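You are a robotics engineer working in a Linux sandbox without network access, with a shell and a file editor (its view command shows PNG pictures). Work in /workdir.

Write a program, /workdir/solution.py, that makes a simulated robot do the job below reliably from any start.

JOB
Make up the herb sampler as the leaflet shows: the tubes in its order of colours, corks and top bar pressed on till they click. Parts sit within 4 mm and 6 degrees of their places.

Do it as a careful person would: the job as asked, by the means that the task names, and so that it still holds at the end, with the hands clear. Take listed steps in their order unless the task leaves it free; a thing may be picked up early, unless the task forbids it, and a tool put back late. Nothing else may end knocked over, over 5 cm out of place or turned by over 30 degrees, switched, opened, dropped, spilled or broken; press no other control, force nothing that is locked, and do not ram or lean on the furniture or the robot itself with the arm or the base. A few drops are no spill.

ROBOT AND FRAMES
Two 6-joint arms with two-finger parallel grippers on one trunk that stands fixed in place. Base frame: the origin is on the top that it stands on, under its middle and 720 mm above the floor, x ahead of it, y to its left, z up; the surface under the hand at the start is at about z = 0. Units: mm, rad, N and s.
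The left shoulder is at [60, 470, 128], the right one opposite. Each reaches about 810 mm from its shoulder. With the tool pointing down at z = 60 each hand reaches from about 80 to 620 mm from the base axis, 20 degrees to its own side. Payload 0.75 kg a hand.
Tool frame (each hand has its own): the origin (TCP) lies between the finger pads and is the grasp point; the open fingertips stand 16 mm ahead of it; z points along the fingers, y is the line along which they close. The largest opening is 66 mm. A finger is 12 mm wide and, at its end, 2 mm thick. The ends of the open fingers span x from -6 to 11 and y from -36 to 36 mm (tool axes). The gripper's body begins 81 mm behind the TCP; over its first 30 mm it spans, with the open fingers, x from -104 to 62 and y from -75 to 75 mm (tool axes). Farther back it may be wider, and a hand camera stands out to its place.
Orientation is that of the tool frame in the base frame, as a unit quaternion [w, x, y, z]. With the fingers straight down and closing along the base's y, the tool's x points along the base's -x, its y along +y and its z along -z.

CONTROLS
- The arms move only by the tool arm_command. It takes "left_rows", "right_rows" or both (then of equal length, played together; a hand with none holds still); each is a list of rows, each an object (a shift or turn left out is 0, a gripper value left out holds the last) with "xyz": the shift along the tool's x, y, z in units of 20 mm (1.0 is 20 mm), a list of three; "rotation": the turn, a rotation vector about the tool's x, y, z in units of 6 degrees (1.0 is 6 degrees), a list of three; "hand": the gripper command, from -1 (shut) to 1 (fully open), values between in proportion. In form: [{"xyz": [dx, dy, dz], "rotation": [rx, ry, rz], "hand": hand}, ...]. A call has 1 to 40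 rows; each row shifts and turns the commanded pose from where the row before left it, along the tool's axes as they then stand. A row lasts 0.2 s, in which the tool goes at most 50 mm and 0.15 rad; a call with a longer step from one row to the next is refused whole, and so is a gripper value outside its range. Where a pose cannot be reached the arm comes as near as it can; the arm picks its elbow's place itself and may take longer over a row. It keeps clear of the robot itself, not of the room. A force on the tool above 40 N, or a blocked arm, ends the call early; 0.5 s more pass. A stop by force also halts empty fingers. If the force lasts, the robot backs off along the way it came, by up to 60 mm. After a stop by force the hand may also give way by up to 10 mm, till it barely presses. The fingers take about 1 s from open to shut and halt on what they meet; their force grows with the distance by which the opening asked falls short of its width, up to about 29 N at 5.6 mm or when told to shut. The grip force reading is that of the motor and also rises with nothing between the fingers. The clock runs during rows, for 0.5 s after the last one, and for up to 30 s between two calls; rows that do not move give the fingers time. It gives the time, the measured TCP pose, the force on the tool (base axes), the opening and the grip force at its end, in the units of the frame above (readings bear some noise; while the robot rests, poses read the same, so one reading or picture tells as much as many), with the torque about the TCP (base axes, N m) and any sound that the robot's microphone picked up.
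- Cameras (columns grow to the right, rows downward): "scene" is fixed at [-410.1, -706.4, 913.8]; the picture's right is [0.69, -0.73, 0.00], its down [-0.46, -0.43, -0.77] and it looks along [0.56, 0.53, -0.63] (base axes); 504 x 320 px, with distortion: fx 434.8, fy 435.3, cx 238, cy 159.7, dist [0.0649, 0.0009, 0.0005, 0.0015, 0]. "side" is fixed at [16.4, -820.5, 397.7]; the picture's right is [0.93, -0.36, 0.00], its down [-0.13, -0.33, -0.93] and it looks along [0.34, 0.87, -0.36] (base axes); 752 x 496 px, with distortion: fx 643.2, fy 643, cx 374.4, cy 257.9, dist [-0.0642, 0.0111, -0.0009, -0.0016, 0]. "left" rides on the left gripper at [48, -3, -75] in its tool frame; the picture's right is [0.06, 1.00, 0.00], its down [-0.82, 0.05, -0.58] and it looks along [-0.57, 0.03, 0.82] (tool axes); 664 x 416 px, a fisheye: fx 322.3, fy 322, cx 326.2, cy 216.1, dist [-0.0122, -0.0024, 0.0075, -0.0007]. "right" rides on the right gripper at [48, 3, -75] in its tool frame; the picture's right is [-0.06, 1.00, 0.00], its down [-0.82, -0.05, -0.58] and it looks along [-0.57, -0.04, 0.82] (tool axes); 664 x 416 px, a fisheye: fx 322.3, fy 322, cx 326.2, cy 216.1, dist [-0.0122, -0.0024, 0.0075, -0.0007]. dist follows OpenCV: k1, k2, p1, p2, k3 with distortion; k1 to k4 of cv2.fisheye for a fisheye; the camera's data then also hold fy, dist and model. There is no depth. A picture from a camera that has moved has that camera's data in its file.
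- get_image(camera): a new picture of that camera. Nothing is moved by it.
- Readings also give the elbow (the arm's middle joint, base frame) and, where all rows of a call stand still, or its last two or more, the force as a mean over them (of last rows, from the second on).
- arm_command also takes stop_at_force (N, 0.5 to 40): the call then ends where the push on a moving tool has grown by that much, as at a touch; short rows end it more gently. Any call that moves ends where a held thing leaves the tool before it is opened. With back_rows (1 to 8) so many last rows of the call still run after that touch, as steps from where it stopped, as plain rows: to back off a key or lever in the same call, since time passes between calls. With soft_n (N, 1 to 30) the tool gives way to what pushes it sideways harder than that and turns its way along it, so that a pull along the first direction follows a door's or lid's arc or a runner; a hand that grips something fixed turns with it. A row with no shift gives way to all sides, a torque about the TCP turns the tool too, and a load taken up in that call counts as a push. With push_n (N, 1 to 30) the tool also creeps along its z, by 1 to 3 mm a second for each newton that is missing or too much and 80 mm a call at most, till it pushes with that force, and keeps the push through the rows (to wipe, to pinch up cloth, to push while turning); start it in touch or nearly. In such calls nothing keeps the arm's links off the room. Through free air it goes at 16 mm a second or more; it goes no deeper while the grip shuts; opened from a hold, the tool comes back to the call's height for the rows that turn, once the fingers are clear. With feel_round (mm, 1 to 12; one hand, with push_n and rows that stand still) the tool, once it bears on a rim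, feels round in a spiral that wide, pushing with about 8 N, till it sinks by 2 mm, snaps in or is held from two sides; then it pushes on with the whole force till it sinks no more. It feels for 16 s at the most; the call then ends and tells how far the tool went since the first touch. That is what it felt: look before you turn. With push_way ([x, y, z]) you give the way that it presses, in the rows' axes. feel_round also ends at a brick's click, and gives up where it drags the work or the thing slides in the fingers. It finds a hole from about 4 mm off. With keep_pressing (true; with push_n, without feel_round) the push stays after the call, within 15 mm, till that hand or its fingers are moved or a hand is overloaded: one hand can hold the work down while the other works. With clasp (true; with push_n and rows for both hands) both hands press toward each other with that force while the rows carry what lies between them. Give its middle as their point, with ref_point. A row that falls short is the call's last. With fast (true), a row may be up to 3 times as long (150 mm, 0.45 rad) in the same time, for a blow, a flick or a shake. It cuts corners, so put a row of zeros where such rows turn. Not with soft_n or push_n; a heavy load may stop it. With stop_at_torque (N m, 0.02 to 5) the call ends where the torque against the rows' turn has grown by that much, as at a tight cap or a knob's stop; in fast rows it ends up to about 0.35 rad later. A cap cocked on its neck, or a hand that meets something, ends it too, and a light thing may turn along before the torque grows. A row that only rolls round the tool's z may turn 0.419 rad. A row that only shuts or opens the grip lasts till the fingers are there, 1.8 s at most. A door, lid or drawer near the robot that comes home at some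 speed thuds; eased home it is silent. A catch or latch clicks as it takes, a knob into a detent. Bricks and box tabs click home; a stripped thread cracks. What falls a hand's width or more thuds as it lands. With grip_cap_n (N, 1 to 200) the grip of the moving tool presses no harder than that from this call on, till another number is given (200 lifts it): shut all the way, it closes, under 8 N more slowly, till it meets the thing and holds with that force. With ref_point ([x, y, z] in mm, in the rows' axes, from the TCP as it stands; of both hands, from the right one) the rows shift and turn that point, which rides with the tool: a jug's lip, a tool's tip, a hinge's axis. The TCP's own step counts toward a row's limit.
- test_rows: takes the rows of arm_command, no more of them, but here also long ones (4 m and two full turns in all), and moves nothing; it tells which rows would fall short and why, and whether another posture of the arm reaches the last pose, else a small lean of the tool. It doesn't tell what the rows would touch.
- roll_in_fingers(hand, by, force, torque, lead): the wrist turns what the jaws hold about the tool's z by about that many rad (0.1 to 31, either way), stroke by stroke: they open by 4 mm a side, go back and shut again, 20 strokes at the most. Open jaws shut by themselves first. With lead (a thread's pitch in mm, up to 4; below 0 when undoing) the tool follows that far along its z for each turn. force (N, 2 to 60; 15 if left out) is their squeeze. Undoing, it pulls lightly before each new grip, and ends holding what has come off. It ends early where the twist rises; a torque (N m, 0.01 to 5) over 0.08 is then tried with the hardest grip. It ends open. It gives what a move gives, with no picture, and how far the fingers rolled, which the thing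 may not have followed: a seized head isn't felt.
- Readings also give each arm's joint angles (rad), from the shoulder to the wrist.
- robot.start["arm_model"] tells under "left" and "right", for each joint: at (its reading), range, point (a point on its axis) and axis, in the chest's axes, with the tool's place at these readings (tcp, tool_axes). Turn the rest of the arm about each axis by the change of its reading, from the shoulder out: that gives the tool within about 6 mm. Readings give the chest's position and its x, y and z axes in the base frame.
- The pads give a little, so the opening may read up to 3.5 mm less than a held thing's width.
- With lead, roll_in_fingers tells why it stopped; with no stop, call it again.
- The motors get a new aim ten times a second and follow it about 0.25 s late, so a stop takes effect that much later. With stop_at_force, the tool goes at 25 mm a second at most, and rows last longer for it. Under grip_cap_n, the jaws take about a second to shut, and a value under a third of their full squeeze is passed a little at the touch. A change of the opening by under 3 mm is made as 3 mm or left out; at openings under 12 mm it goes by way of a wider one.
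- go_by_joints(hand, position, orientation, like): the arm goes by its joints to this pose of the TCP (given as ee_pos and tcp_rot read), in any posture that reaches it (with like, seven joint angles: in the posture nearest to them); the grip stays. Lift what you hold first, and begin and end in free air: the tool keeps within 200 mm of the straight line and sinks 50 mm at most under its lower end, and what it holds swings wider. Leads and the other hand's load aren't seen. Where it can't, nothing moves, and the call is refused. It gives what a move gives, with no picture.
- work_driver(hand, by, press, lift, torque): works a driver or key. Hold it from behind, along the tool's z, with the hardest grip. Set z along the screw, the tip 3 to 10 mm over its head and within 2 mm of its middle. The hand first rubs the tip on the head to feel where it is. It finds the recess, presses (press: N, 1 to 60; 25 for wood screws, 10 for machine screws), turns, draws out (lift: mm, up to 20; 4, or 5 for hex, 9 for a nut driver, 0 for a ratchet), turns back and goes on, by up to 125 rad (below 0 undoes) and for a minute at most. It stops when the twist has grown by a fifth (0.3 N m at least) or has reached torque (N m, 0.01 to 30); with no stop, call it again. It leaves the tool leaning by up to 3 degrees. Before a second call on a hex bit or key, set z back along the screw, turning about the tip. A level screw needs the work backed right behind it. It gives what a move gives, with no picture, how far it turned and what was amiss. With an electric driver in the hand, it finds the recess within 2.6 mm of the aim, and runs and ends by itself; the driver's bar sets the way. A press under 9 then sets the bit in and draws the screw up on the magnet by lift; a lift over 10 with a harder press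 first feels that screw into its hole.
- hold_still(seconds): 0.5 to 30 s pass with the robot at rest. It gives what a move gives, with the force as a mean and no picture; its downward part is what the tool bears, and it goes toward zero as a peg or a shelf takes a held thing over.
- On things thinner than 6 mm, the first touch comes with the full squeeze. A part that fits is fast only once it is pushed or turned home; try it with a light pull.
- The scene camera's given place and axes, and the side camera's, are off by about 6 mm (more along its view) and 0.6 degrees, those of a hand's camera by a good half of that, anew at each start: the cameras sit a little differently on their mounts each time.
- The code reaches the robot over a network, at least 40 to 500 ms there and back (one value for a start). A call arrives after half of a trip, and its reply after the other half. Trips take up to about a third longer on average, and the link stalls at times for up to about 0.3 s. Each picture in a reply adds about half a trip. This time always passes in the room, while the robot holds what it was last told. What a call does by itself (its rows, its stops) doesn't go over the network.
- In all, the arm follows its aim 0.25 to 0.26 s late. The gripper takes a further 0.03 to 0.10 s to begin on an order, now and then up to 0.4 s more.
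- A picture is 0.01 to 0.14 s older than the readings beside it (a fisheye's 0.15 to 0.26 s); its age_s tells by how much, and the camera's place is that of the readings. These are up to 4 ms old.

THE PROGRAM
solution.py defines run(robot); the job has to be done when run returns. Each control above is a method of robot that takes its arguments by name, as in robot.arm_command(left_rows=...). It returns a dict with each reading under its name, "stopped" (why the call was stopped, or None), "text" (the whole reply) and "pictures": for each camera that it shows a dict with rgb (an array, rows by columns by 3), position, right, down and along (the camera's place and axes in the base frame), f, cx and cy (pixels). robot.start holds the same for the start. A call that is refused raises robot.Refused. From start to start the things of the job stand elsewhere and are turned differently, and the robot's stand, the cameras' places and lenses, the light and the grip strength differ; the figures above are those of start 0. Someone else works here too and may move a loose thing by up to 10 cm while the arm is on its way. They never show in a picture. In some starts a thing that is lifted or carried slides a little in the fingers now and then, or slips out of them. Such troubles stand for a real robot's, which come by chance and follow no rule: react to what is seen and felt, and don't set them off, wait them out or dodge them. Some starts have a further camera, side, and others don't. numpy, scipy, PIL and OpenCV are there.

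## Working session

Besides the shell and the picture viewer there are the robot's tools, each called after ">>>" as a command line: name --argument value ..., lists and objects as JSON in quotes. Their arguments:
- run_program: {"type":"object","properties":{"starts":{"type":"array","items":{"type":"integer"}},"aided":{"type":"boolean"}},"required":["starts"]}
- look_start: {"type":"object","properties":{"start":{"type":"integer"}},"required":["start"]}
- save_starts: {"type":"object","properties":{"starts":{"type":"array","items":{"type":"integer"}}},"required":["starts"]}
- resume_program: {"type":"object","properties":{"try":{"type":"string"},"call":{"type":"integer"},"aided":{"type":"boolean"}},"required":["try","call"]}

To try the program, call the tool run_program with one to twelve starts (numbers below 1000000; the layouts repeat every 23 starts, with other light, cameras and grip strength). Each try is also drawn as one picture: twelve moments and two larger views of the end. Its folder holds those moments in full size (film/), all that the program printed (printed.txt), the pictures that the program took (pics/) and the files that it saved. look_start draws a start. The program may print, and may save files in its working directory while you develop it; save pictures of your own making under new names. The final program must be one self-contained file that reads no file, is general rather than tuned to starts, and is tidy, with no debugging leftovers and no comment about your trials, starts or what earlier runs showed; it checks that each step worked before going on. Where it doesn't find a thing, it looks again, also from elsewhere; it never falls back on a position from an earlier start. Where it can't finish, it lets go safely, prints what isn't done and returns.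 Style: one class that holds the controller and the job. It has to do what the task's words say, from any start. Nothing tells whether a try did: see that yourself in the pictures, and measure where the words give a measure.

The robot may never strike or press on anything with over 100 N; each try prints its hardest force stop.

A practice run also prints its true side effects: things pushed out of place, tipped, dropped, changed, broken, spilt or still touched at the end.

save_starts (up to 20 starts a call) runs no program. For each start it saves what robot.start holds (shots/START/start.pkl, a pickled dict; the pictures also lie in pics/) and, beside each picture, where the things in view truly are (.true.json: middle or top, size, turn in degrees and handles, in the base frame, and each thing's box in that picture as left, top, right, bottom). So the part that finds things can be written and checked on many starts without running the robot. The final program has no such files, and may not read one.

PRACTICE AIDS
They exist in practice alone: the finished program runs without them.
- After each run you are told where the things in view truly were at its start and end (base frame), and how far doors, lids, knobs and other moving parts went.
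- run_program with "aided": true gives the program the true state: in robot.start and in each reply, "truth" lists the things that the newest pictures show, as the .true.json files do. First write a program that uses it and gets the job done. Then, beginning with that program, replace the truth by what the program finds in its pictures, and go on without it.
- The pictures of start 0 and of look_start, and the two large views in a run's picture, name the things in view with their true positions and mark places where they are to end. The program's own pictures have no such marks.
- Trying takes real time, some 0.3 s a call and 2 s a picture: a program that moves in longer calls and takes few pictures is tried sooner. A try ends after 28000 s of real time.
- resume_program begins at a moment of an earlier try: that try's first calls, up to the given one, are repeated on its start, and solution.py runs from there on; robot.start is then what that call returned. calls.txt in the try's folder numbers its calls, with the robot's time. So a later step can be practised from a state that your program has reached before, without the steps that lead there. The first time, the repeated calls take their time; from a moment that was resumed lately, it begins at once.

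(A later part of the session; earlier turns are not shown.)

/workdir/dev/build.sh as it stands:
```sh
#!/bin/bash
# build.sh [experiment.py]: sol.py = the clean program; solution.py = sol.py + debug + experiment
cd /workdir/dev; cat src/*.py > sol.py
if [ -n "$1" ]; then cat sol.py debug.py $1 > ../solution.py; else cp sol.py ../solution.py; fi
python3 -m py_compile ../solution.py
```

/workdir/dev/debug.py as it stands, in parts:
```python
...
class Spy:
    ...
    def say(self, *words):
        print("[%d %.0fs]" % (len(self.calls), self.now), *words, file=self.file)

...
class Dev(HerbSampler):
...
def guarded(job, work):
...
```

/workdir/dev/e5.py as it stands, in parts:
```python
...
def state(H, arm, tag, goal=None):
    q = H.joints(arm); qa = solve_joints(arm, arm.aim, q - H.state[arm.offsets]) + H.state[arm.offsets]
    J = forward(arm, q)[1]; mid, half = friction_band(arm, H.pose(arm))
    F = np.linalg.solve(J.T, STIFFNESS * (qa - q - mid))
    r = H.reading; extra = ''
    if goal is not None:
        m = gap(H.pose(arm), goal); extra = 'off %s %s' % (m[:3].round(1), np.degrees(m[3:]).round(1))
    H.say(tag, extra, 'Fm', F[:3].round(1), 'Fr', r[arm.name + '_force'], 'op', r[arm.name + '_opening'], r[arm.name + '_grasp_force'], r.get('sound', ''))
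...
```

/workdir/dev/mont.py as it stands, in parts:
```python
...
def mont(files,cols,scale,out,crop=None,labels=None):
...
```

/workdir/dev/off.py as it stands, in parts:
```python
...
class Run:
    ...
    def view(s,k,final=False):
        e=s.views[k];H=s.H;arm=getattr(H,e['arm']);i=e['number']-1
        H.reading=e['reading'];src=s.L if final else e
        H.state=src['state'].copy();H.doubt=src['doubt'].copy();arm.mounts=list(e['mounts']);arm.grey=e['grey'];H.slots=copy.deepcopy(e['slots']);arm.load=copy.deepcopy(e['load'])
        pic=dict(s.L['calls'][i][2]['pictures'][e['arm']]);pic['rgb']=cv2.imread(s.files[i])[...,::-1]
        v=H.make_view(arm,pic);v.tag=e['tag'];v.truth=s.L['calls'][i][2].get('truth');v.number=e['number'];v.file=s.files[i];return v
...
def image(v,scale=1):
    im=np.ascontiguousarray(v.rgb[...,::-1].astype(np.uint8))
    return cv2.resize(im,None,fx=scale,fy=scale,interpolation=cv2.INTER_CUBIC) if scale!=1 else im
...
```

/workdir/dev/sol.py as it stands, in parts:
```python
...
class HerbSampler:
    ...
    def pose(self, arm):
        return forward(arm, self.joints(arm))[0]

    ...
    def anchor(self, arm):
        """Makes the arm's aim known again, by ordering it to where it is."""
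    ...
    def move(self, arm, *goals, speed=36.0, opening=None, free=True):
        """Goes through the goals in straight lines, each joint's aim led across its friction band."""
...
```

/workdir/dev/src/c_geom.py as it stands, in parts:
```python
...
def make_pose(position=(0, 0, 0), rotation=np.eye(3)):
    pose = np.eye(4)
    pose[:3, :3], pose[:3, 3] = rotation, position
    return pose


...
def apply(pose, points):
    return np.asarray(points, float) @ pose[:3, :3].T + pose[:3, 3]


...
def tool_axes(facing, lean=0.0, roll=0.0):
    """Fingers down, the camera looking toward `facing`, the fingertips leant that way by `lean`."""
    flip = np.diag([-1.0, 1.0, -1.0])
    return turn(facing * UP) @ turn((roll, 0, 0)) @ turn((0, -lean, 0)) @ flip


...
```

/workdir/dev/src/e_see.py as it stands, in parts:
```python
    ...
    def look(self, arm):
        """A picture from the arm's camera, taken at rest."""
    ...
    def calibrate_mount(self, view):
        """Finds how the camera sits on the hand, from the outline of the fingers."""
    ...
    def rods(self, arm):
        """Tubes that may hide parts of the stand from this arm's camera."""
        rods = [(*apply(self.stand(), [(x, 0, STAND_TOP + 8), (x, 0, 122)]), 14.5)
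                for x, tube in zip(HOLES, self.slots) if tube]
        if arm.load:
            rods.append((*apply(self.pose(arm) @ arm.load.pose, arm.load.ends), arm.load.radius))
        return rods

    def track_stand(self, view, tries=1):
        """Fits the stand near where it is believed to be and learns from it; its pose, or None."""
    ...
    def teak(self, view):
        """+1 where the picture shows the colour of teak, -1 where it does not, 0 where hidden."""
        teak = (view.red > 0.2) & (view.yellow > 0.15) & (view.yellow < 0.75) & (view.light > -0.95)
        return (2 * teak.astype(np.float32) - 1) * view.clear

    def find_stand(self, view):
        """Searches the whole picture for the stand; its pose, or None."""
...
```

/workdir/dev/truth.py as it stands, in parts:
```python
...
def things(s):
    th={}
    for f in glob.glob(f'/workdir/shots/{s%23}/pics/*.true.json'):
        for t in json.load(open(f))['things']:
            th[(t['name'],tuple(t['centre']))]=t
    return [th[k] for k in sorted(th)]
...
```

View /workdir/start0/pics/000_scene.png

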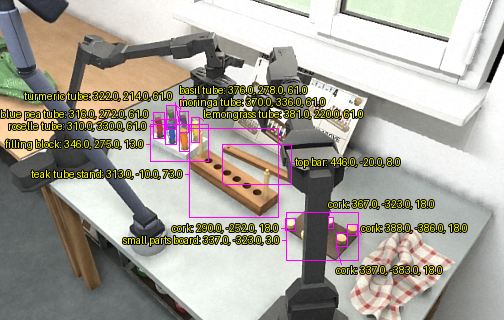

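```bash
cd /workdir/dev; cat truth.py; cat t21.py; cat e5.py; cat mont.py; python3 -c "
import truth,json
for t in truth.things(0): print(json.dumps(t))
"
```

```text
import json,glob,pickle,numpy as np
def things(s):
    th={}
    for f in glob.glob(f'/workdir/shots/{s%23}/pics/*.true.json'):
        for t in json.load(open(f))['things']:
            th[(t['name'],tuple(t['centre']))]=t
    return [th[k] for k in sorted(th)]
def start(s): return pickle.load(open(f'/workdir/shots/{s}/start.pkl','rb'))
from off import *
import collections
D=collections.defaultdict(list)
for s in list(range(25))+[46]:
  for name in ('left','right'):
    H,v=start_view(s,name)
    for t in true_in(s,name):
        l,u,r,b=t['box']
        if t['name']=='cork': p=np.array([[(l+r)/2,(u+b)/2]]);key='cork%d'%(t['tilt']>0)
        elif 'board' in t['name'] or 'bar' in t['name']: p=np.array([[(l+r)/2,(u+b)/2]]);key=t['name']
        elif 'teak' in t['name']: continue
        elif 'tube' in t['name']: p=np.array([[(l+r)/2,(u+b)/2]]);key=t['name']
        else: continue
        if sample(v.clear,p)[0]>.9: D[key].append([sample(x,p)[0] for x in (v.hue,v.saturation,v.light)])
for k,x in D.items(): print(k,len(x),np.percentile(x,[3,15,50,85,97],axis=0).T.round(2).tolist())

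rad = np.radians
def go(H, arm, p, facing, lean=0, tag=None, opening=None, track=False):
    H.move(arm, make_pose(p, tool_axes(rad(facing), rad(lean))), opening=opening)
    if tag: return snap(H, arm, tag, track)
def snap(H, arm, tag, track=False):
    H.tag = tag; v = H.look(arm)
    if track:
        b = H.stand(); v.stand = S = H.track_stand(v, tries=5)
        H.say('  stand', tag, None if S is None else gap(S, b)[:3].round(1), H.state[24:].round(2))
    return v
def startup(H):
    L, R = H.left, H.right
    for arm in (L, R): H.anchor(arm)
    go(H, L, (300, 300, 260), -20)
    for arm, s in ((R, -1), (L, 1)):
        v = go(H, arm, (240, s * 90, 250), 0, tag='stand0')
        H.say('mount', H.calibrate_mount(v), H.find_stand(v) is not None, H.state[24:].round(2))
        go(H, arm, (300, s * 130, 220), -s * 50, tag='stand1', track=True)
        go(H, arm, (230, s * 80, 190), -s * 10, 15, tag='stand2', track=True)
        go(H, arm, (280, s * 260, 230), -s * 30, 0, tag='stand3', track=True)
def state(H, arm, tag, goal=None):
    q = H.joints(arm); qa = solve_joints(arm, arm.aim, q - H.state[arm.offsets]) + H.state[arm.offsets]
    J = forward(arm, q)[1]; mid, half = friction_band(arm, H.pose(arm))
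    F = np.linalg.solve(J.T, STIFFNESS * (qa - q - mid))
    r = H.reading; extra = ''
    if goal is not None:
        m = gap(H.pose(arm), goal); extra = 'off %s %s' % (m[:3].round(1), np.degrees(m[3:]).round(1))
    H.say(tag, extra, 'Fm', F[:3].round(1), 'Fr', r[arm.name + '_force'], 'op', r[arm.name + '_opening'], r[arm.name + '_grasp_force'], r.get('sound', ''))
def in_hand(H, arm, tag):
    v = snap(H, arm, tag, True); g = v.tool @ arm.load.pose
    f = fit(v, tube_outline, g, play(g, v.tool, 1.5, .7, 3, .02, .05, .001), (8, 5, 3, 2))
    d = gap(f.pose, g); arm.load.pose = inverse(v.tool) @ f.pose
    H.say('  in hand', f.hits, round(f.share, 2), (d[:3] @ v.tool[:3, :3]).round(1), np.degrees(d[3:] @ v.tool[:3, :3]).round(1))
    return v
def experiment(H):
    L, R = H.left, H.right
    startup(H)
    go(H, R, (230, -130, 200), 80, 30)
    for f in (-90, -20, 20):
        go(H, L, (250, 130, 190), f); snap(H, R, 'hand')
    go(H, R, (210, -110, 130), 75, 15)
    S = H.stand(); along = H.state[26] - np.pi
    for name, slot, lean, errs in (('roselle', 3, 10, [(0, 0), (1.5, 0), (0, 1.5), (-3, 0), (0, -3), (5, 0), (0, 5)]), ('turmeric', 1, 25, [(0, 0)])):
        c = np.array(H.true(name)[0]['centre']); f = heading(c - L.points[1]); A = tool_axes(f, rad(lean))
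        grip = lambda T: make_pose(apply(T, (0, 0, TUBE_LENGTH - 8)) - A @ (2.5, 0, 4), A)
        T = level_pose(c[0], c[1], TUBE_SEAT)
        pre = shifted(grip(T), -A[:, 2] * 50)
        H.move(L, shifted(H.pose(L), (0, 0, 245 - H.pose(L)[2, 3])), shifted(pre, (0, 0, 60)), pre, opening=44)
        v = snap(H, L, 'tube_pre ' + name)
        best = max((fit(v, tube_outline, T, spread(8, 8, 2.5, .01, .01, .001), (8, 5, 3, 2), start=nudge(T, H.random.normal(size=6) * [5, 5, 1, 0, 0, 0])) for _ in range(25)), key=lambda f: f.hits)
        H.say('tube', best.hits, best.share, gap(best.pose, T).round(2)); T = make_pose(apply(best.pose, (0, 0, 90)) - 90 * UP)
        H.move(L, grip(T), speed=15); H.move_exactly(L, grip(T)); state(H, L, 'at tube', grip(T))
        snap(H, L, 'tube_around')
        H.set_opening(L, 0); state(H, L, 'shut', grip(T))
        L.load = SimpleNamespace(pose=inverse(H.pose(L)) @ T, ends=[(0, 0, 10), (0, 0, 105)], radius=14.5)
        up = shifted(grip(T), (0, 0, 130)); H.move(L, shifted(grip(T), (0, 0, 25)), speed=10); H.move(L, up); state(H, L, 'lifted', up)
        in_hand(H, L, 'held_up')
        def tool_for(x, y, z):
            here = H.pose(L) @ L.load.pose; axis = here[:3, 2]; Rr = turn(np.cross(axis, UP)) @ H.pose(L)[:3, :3]
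            Rr = turn(UP * wrapped(along + rad(15) + np.pi / 2 - heading(Rr[:, 1]))) @ Rr
            return make_pose(apply(H.stand(), (x, y, z)) - Rr @ L.load.pose[:3, 3], Rr)
        x = HOLES[slot]
        H.move(L, tool_for(150, 60, 130), tool_for(60, 50, 130), tool_for(x, 48, 50)); in_hand(H, L, 'held_lane'); snap(H, R, 'watch', True)
        for ex, ey in errs:
            H.move(L, tool_for(x, 0, 44), speed=15); in_hand(H, L, 'held_hover')
            g = tool_for(x + ex, ey, 41); H.move_exactly(L, g); state(H, L, 'hover %s %s' % (ex, ey), g)
            if (ex, ey) == (0, 0): snap(H, R, 'watch_hover', True)
            for dz in (10, 18):
                g2 = shifted(g, (0, 0, -dz)); H.move(L, g2, speed=4, free=False); state(H, L, '   down %d' % dz, g2)
            if (ex, ey) == (0, 0): snap(H, R, 'watch_in', True)
            H.move(L, shifted(H.pose(L), (0, 0, 22)), speed=8, free=False)
        H.move(L, tool_for(x, 0, 44), speed=15); in_hand(H, L, 'held_hover')
        g = tool_for(x, 0, 41); H.move_exactly(L, g)
        for dz in (12, 25, 33, 40):
            g2 = shifted(g, (0, 0, -dz)); H.move(L, g2, speed=5, free=False); state(H, L, '   down %d' % dz, g2)
        H.move(L, H.pose(L), free=False); H.set_opening(L, 40); L.load = None; H.slots[slot] = name; state(H, L, 'open')
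        H.move(L, shifted(H.pose(L), -H.pose(L)[:3, 2] * 50), speed=15); snap(H, L, 'placed', True); snap(H, R, 'watch_placed', True)
        H.move(L, shifted(H.pose(L), (0, 60, 40)))
    go(H, L, (300, 300, 260), -20)
    p = apply(H.stand(), (-84, 26, STAND_TOP + 15.8)); A = tool_axes(H.state[26], 0)
    H.move(R, make_pose(p + (-20, 0, 130), A), make_pose(p + (0, 0, 8), A), opening=0); snap(H, R, 'press', True)
    g = make_pose(p - (0, 0, 3), A); H.move(R, g, speed=4, free=False); state(H, R, 'touch', g)
    g = H.pose(R); q = H.joints(R); J = forward(R, q)[1]
    for F in (5, 10, 15, 20, 25, 30, 15, 0):
        mid, half = friction_band(R, g)
        aim = forward(R, q - H.state[R.offsets] + mid + J.T @ [0, 0, -F, 0, 0, 0] / STIFFNESS)[0]
        if H.send(R, [nudge(R.aim, gap(aim, R.aim) / 2), aim, aim, aim]): H.say(H.reading['text'][:300]); break
        state(H, R, 'press %d' % F, g); H.say('      ', H.reading['right_wrist_torque'], gap(aim, g)[:3].round(1))
    H.say(H.reading['text']); H.say(H.reading.keys())
    H.move(R, shifted(g, (0, 0, 30)), free=False)


def run(robot):
    H = Dev(robot)
    guarded(H, lambda: experiment(H))
import sys,cv2,numpy as np
def mont(files,cols,scale,out,crop=None,labels=None):
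    ims=[]
    for i,f in enumerate(files):
        im=cv2.imread(f) if isinstance(f,str) else f
        if crop: im=im[crop[1]:crop[3],crop[0]:crop[2]]
        im=cv2.resize(im,None,fx=scale,fy=scale,interpolation=cv2.INTER_CUBIC if scale>1 else cv2.INTER_AREA)
        lab=labels[i] if labels else (f[-28:] if isinstance(f,str) else str(i))
        cv2.putText(im,lab,(3,14),0,0.45,(0,255,255),1)
        ims.append(im)
    h=max(i.shape[0] for i in ims);w=max(i.shape[1] for i in ims)
    rows=(len(ims)+cols-1)//cols
    M=np.zeros((rows*h,cols*w,3),np.uint8)
    for i,im in enumerate(ims):
        r,c=divmod(i,cols);M[r*h:r*h+im.shape[0],c*w:c*w+im.shape[1]]=im
    cv2.imwrite(out,M)
if __name__=='__main__':
    out,cols,scale=sys.argv[1],int(sys.argv[2]),float(sys.argv[3])
    fs=sys.argv[4:];crop=None
    if fs[0].startswith('crop='):
        crop=[int(x) for x in fs[0][5:].split(',')];fs=fs[1:]
    mont(fs,cols,scale,out,crop)
{"name": "basil tube", "centre": [376.0, 278.0, 61.0], "size": [25.0, 25.0, 110.0], "yaw": -84.0, "tilt": 0, "foot_top_z": [6.0, 116.0], "box": [504, 122, 578, 193]}
{"name": "blue pea tube", "centre": [316.0, 272.0, 61.0], "size": [25.0, 25.0, 110.0], "yaw": -84.0, "tilt": 0, "foot_top_z": [6.0, 116.0], "box": [512, 64, 597, 126]}
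{"name": "cork", "centre": [286.0, -308.0, 18.0], "size": [27.0, 27.0, 23.0], "yaw": -117.0, "tilt": 0, "foot_top_z": [6.0, 29.0], "box": [0, 50, 31, 87]}
{"name": "cork", "centre": [290.0, -252.0, 18.0], "size": [27.0, 27.0, 23.0], "yaw": 151.0, "tilt": 0, "foot_top_z": [6.0, 29.0], "box": [23, 44, 57, 81]}
{"name": "cork", "centre": [337.0, -383.0, 18.0], "size": [27.0, 27.0, 23.0], "yaw": 120.0, "tilt": 0, "foot_top_z": [6.0, 29.0], "box": [-16, 98, 8, 128]}
{"name": "cork", "centre": [367.0, -323.0, 18.0], "size": [27.0, 27.0, 23.0], "yaw": 90.0, "tilt": 0, "foot_top_z": [6.0, 29.0], "box": [9, 114, 33, 143]}
{"name": "cork", "centre": [388.0, -386.0, 18.0], "size": [27.0, 27.0, 23.0], "yaw": -179.0, "tilt": 0, "foot_top_z": [6.0, 29.0], "box": [-7, 133, 14, 158]}
{"name": "cork", "centre": [413.0, -268.0, 13.0], "size": [27.0, 27.0, 23.0], "yaw": -95.0, "tilt": 93, "foot_top_z": [-6.0, 33.0], "box": [46, 142, 69, 169]}
{"name": "filling block", "centre": [346.0, 275.0, 13.0], "size": [170.0, 110.0, 26.0], "yaw": -84.0, "tilt": 0, "foot_top_z": [0.0, 26.0], "box": [422, 30, 604, 171]}
{"name": "lemongrass tube", "centre": [381.0, 220.0, 61.0], "size": [25.0, 25.0, 110.0], "yaw": -84.0, "tilt": 0, "foot_top_z": [6.0, 116.0], "box": [453, 120, 523, 192]}
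{"name": "moringa tube", "centre": [370.0, 336.0, 61.0], "size": [25.0, 25.0, 110.0], "yaw": -84.0, "tilt": 0, "foot_top_z": [6.0, 116.0], "box": [547, 126, 619, 192]}
{"name": "roselle tube", "centre": [310.0, 330.0, 61.0], "size": [25.0, 25.0, 110.0], "yaw": -84.0, "tilt": 0, "foot_top_z": [6.0, 116.0], "box": [560, 72, 639, 133]}
{"name": "small parts board", "centre": [337.0, -323.0, 3.0], "size": [160.0, 110.0, 6.0], "yaw": -90.0, "tilt": 0, "foot_top_z": [0.0, 6.0], "box": [-26, 35, 89, 157]}
{"name": "teak tube stand", "centre": [313.0, -10.0, 73.0], "size": [304.0, 80.0, 146.0], "yaw": 88.0, "tilt": 0, "foot_top_z": [0.0, 146.0], "box": [-1, -10, 422, 145]}
{"name": "top bar", "centre": [446.0, -20.0, 8.0], "size": [304.0, 30.0, 16.0], "yaw": 96.0, "tilt": 0, "foot_top_z": [0.0, 16.0], "box": [111, 149, 370, 193]}
{"name": "turmeric tube", "centre": [322.0, 214.0, 61.0], "size": [25.0, 25.0, 110.0], "yaw": -84.0, "tilt": 0, "foot_top_z": [6.0, 116.0], "box": [457, 57, 540, 118]}
```

```bash
cd /workdir/dev; cat src/*.py > sol.py; sed -i "s/        l,u,r,b=t\['box'\]/        if 'box' not in t: continue\n        l,u,r,b=t['box']/" t21.py; python3 t21.py; python3 - <<'E'
from off import *
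for n in ('007_start0','007_start5'):
    R=Run(n)
    print([(k,e['arm'][0],e['tag']) for k,e in enumerate(R.views)])
E
```

```text
moringa tube 22 [[88.92, 97.4, 112.84, 116.42, 117.16], [0.19, 0.25, 0.4, 0.43, 0.43], [0.46, 0.48, 0.53, 0.59, 0.73]]
roselle tube 24 [[-4.08, -3.36, -2.94, -1.75, -0.81], [0.35, 0.37, 0.5, 0.63, 0.65], [0.55, 0.59, 0.66, 0.78, 0.92]]
lemongrass tube 26 [[44.62, 47.23, 49.37, 53.09, 57.49], [0.29, 0.35, 0.46, 0.67, 0.67], [0.78, 0.87, 1.03, 1.21, 1.4]]
blue pea tube 25 [[-133.31, -129.79, -126.29, -123.14, -119.38], [0.26, 0.28, 0.33, 0.39, 0.49], [0.51, 0.57, 0.62, 0.71, 0.77]]
turmeric tube 28 [[23.87, 24.89, 29.12, 30.71, 42.08], [0.44, 0.47, 0.52, 0.59, 0.65], [0.85, 0.93, 1.04, 1.09, 1.24]]
basil tube 22 [[-81.45, -77.65, -74.27, -72.62, -70.33], [0.1, 0.15, 0.29, 0.44, 0.46], [0.48, 0.51, 0.6, 0.72, 0.84]]
cork1 54 [[31.04, 32.39, 34.14, 37.45, 42.81], [0.25, 0.32, 0.39, 0.41, 0.42], [0.68, 0.8, 1.03, 1.29, 1.55]]
cork0 173 [[35.45, 36.22, 37.41, 41.8, 55.7], [0.2, 0.26, 0.31, 0.36, 0.39], [0.96, 1.15, 1.31, 1.45, 1.57]]
top bar 29 [[21.08, 23.62, 24.98, 26.8, 28.55], [0.3, 0.36, 0.43, 0.45, 0.46], [0.41, 0.84, 0.94, 1.07, 1.1]]
small parts board 41 [[18.41, 19.61, 21.0, 25.94, 33.3], [0.2, 0.21, 0.22, 0.24, 0.31], [0.41, 0.48, 0.61, 0.66, 0.79]]
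[(0, 'l', 'stand0'), (1, 'l', 'stand1'), (2, 'l', 'stand2'), (3, 'l', 'leaflet'), (4, 'l', 'farside'), (5, 'l', 'tubes0'), (6, 'l', 'tubes1'), (7, 'l', 'tube_hi roselle tube'), (8, 'l', 'tube_lo roselle tube'), (9, 'l', 'tube_hi blue pea tube'), (10, 'l', 'tube_lo blue pea tube'), (11, 'r', 'stand0'), (12, 'r', 'stand1'), (13, 'r', 'stand2'), (14, 'r', 'bar'), (15, 'r', 'corks0'), (16, 'r', 'corks1'), (17, 'r', 'cork_hi'), (18, 'r', 'cork_lo'), (19, 'r', 'cork_hi'), (20, 'r', 'cork_lo'), (21, 'r', 'cork_hi'), (22, 'r', 'cork_lo')]
[(0, 'l', 'stand0'), (1, 'l', 'stand1'), (2, 'l', 'stand2'), (3, 'l', 'leaflet'), (4, 'l', 'farside'), (5, 'l', 'tubes0'), (6, 'l', 'tubes1'), (7, 'l', 'tube_hi roselle tube'), (8, 'l', 'tube_lo roselle tube'), (9, 'l', 'tube_hi blue pea tube'), (10, 'l', 'tube_lo blue pea tube'), (11, 'r', 'stand0'), (12, 'r', 'stand1'), (13, 'r', 'stand2'), (14, 'r', 'bar'), (15, 'r', 'corks0'), (16, 'r', 'corks1'), (17, 'r', 'cork_hi'), (18, 'r', 'cork_hi'), (19, 'r', 'cork_hi'), (20, 'r', 'cork_lo')]
```

```bash
cd /workdir/dev; python3 - <<'E'
from off import *
R=Run('007_start5')
for e in R.views: e['grey']=None; e['load']=None
ks=[k for k,e in enumerate(R.views) if not e['tag'].startswith('stand')][:12]
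mont([image(R.view(k)) for k in ks],3,0.8,'/tmp/a.png',labels=[R.views[k]['tag'] for k in ks])
E
```

```text
(no output)
```

View /tmp/a.png

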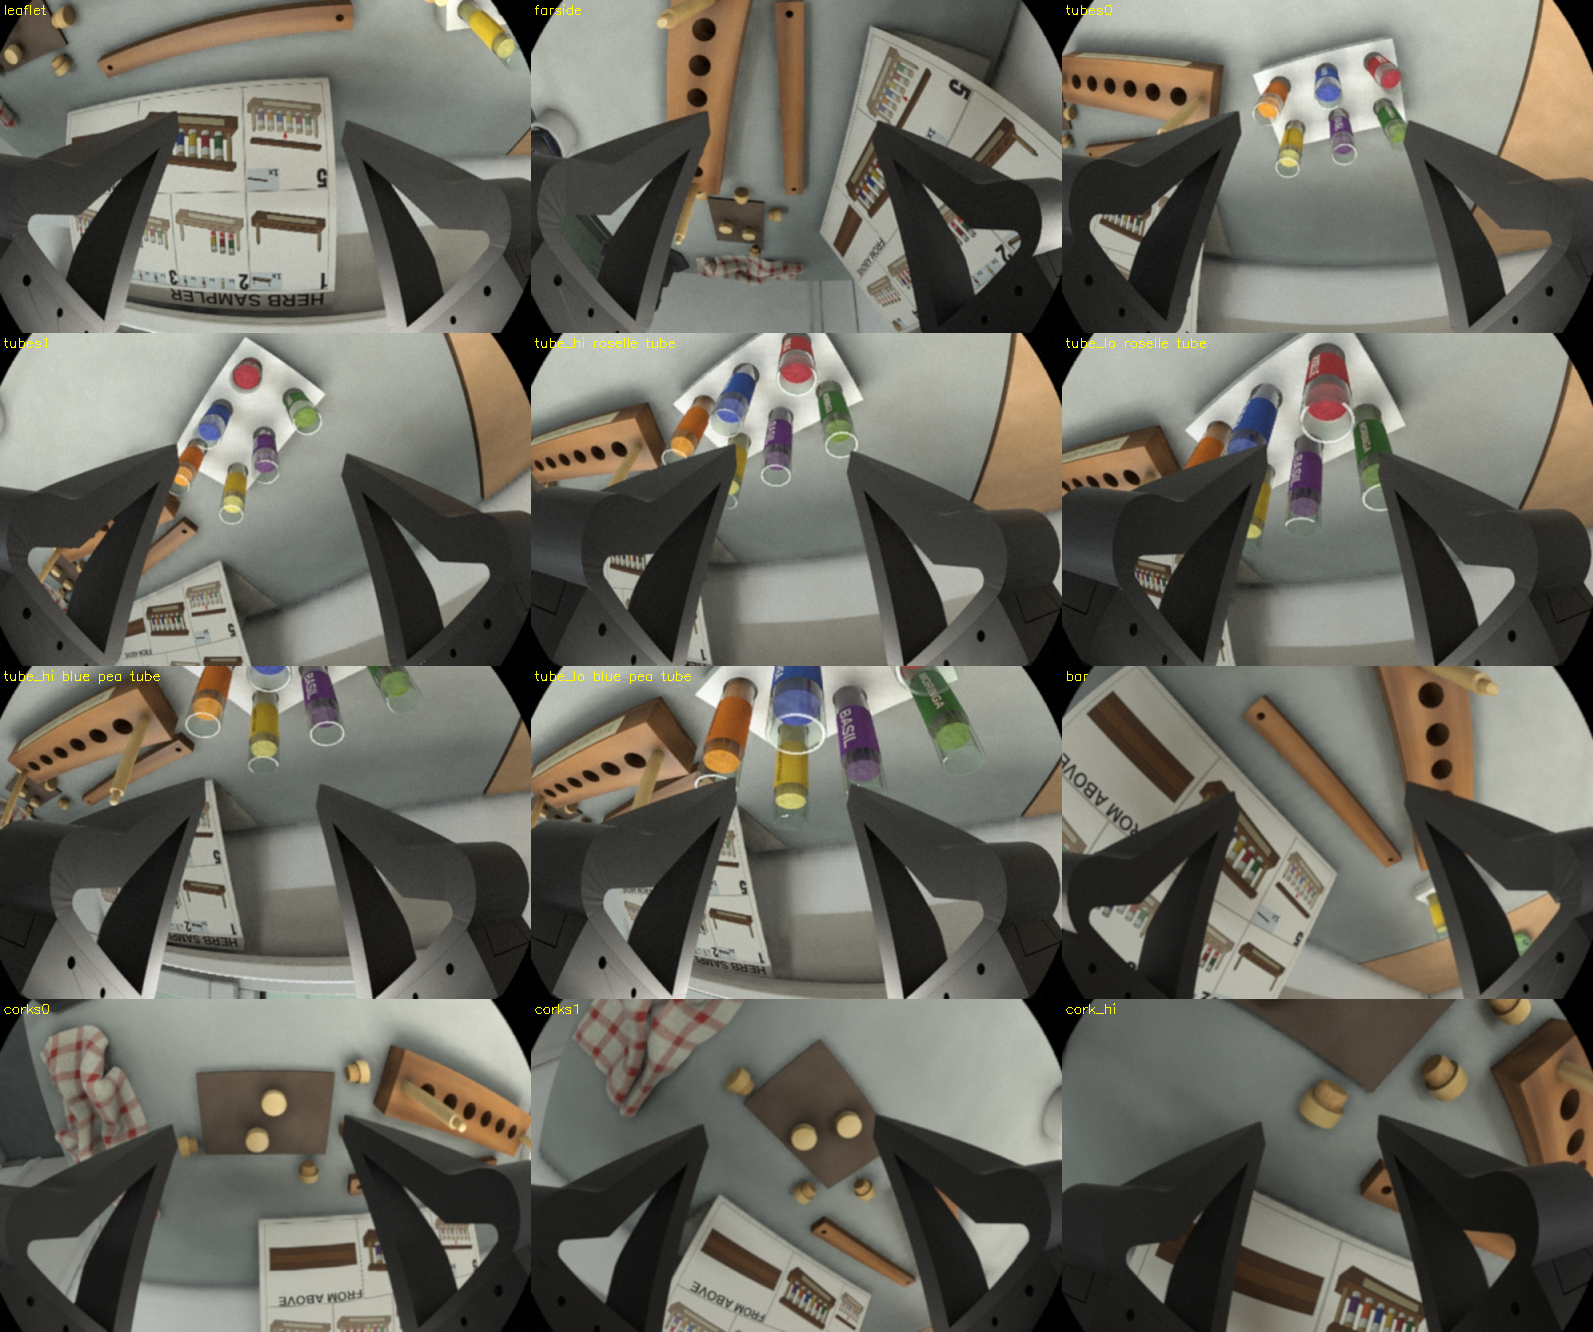

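```bash
cd /workdir/dev; python3 - <<'E'
s=open('src/e_see.py').read()
s=s.replace("teak = (view.red > 0.2) & (view.yellow > 0.15) & (view.yellow < 0.75) & (view.light > -0.95)","teak = (abs(view.hue - 24) < 9) & (view.saturation > 0.29) & (view.light > 0.4)")
s=s.replace("""        if arm.load:
            rods.append((*apply(self.pose(arm) @ arm.load.pose, arm.load.ends), arm.load.radius))
""","")
open('src/e_see.py','w').write(s)
E
cat > e6.py <<'E'

rad = np.radians
def go(H, arm, p, facing, lean=0, tag=None, track=False):
    H.move(arm, make_pose(p, tool_axes(rad(facing), rad(lean))))
    H.tag = tag; v = H.look(arm)
    if getattr(arm, 'n', 0) < 2: arm.n = getattr(arm, 'n', 0) + H.calibrate_mount(v)
    if track:
        S = H.find_stand(v) if track == 2 else H.track_stand(v, tries=5)
        H.say('  stand', tag, S is not None, arm.n, H.state[24:].round(2))
    return v
def experiment(H):
    L, R = H.left, H.right
    for arm in (L, R): H.anchor(arm)
    go(H, R, (310, -330, 250), 0, tag='corks0')
    go(H, L, (250, 90, 250), 0, tag='stand0', track=2)
    go(H, L, (310, 150, 220), -50, tag='stand1', track=2)
    go(H, L, (200, 50, 200), -10, 15, tag='stand2', track=1)
    go(H, L, (370, 10, 220), -10, 22, tag='leaflet')
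    go(H, L, (440, 150, 230), -90, 10, tag='farside', track=1)
    go(H, L, (330, 390, 240), -40, tag='tubes1')
    go(H, L, (310, 340, 250), 0, tag='tubes0')
    go(H, R, (250, -90, 250), 0, tag='stand0', track=2)
    go(H, R, (310, -150, 220), 50, tag='stand1', track=1)
    go(H, R, (200, -50, 200), 10, 15, tag='stand2', track=1)
    go(H, R, (410, -60, 220), 0, 0, tag='bar', track=1)
    go(H, R, (380, -200, 220), 0, tag='corks1')
    go(H, R, (380, -350, 220), 20, tag='corks2')


def run(robot):
    H = Dev(robot)
    guarded(H, lambda: experiment(H))
E
./build.sh e6.py
```

```text
(no output)
```

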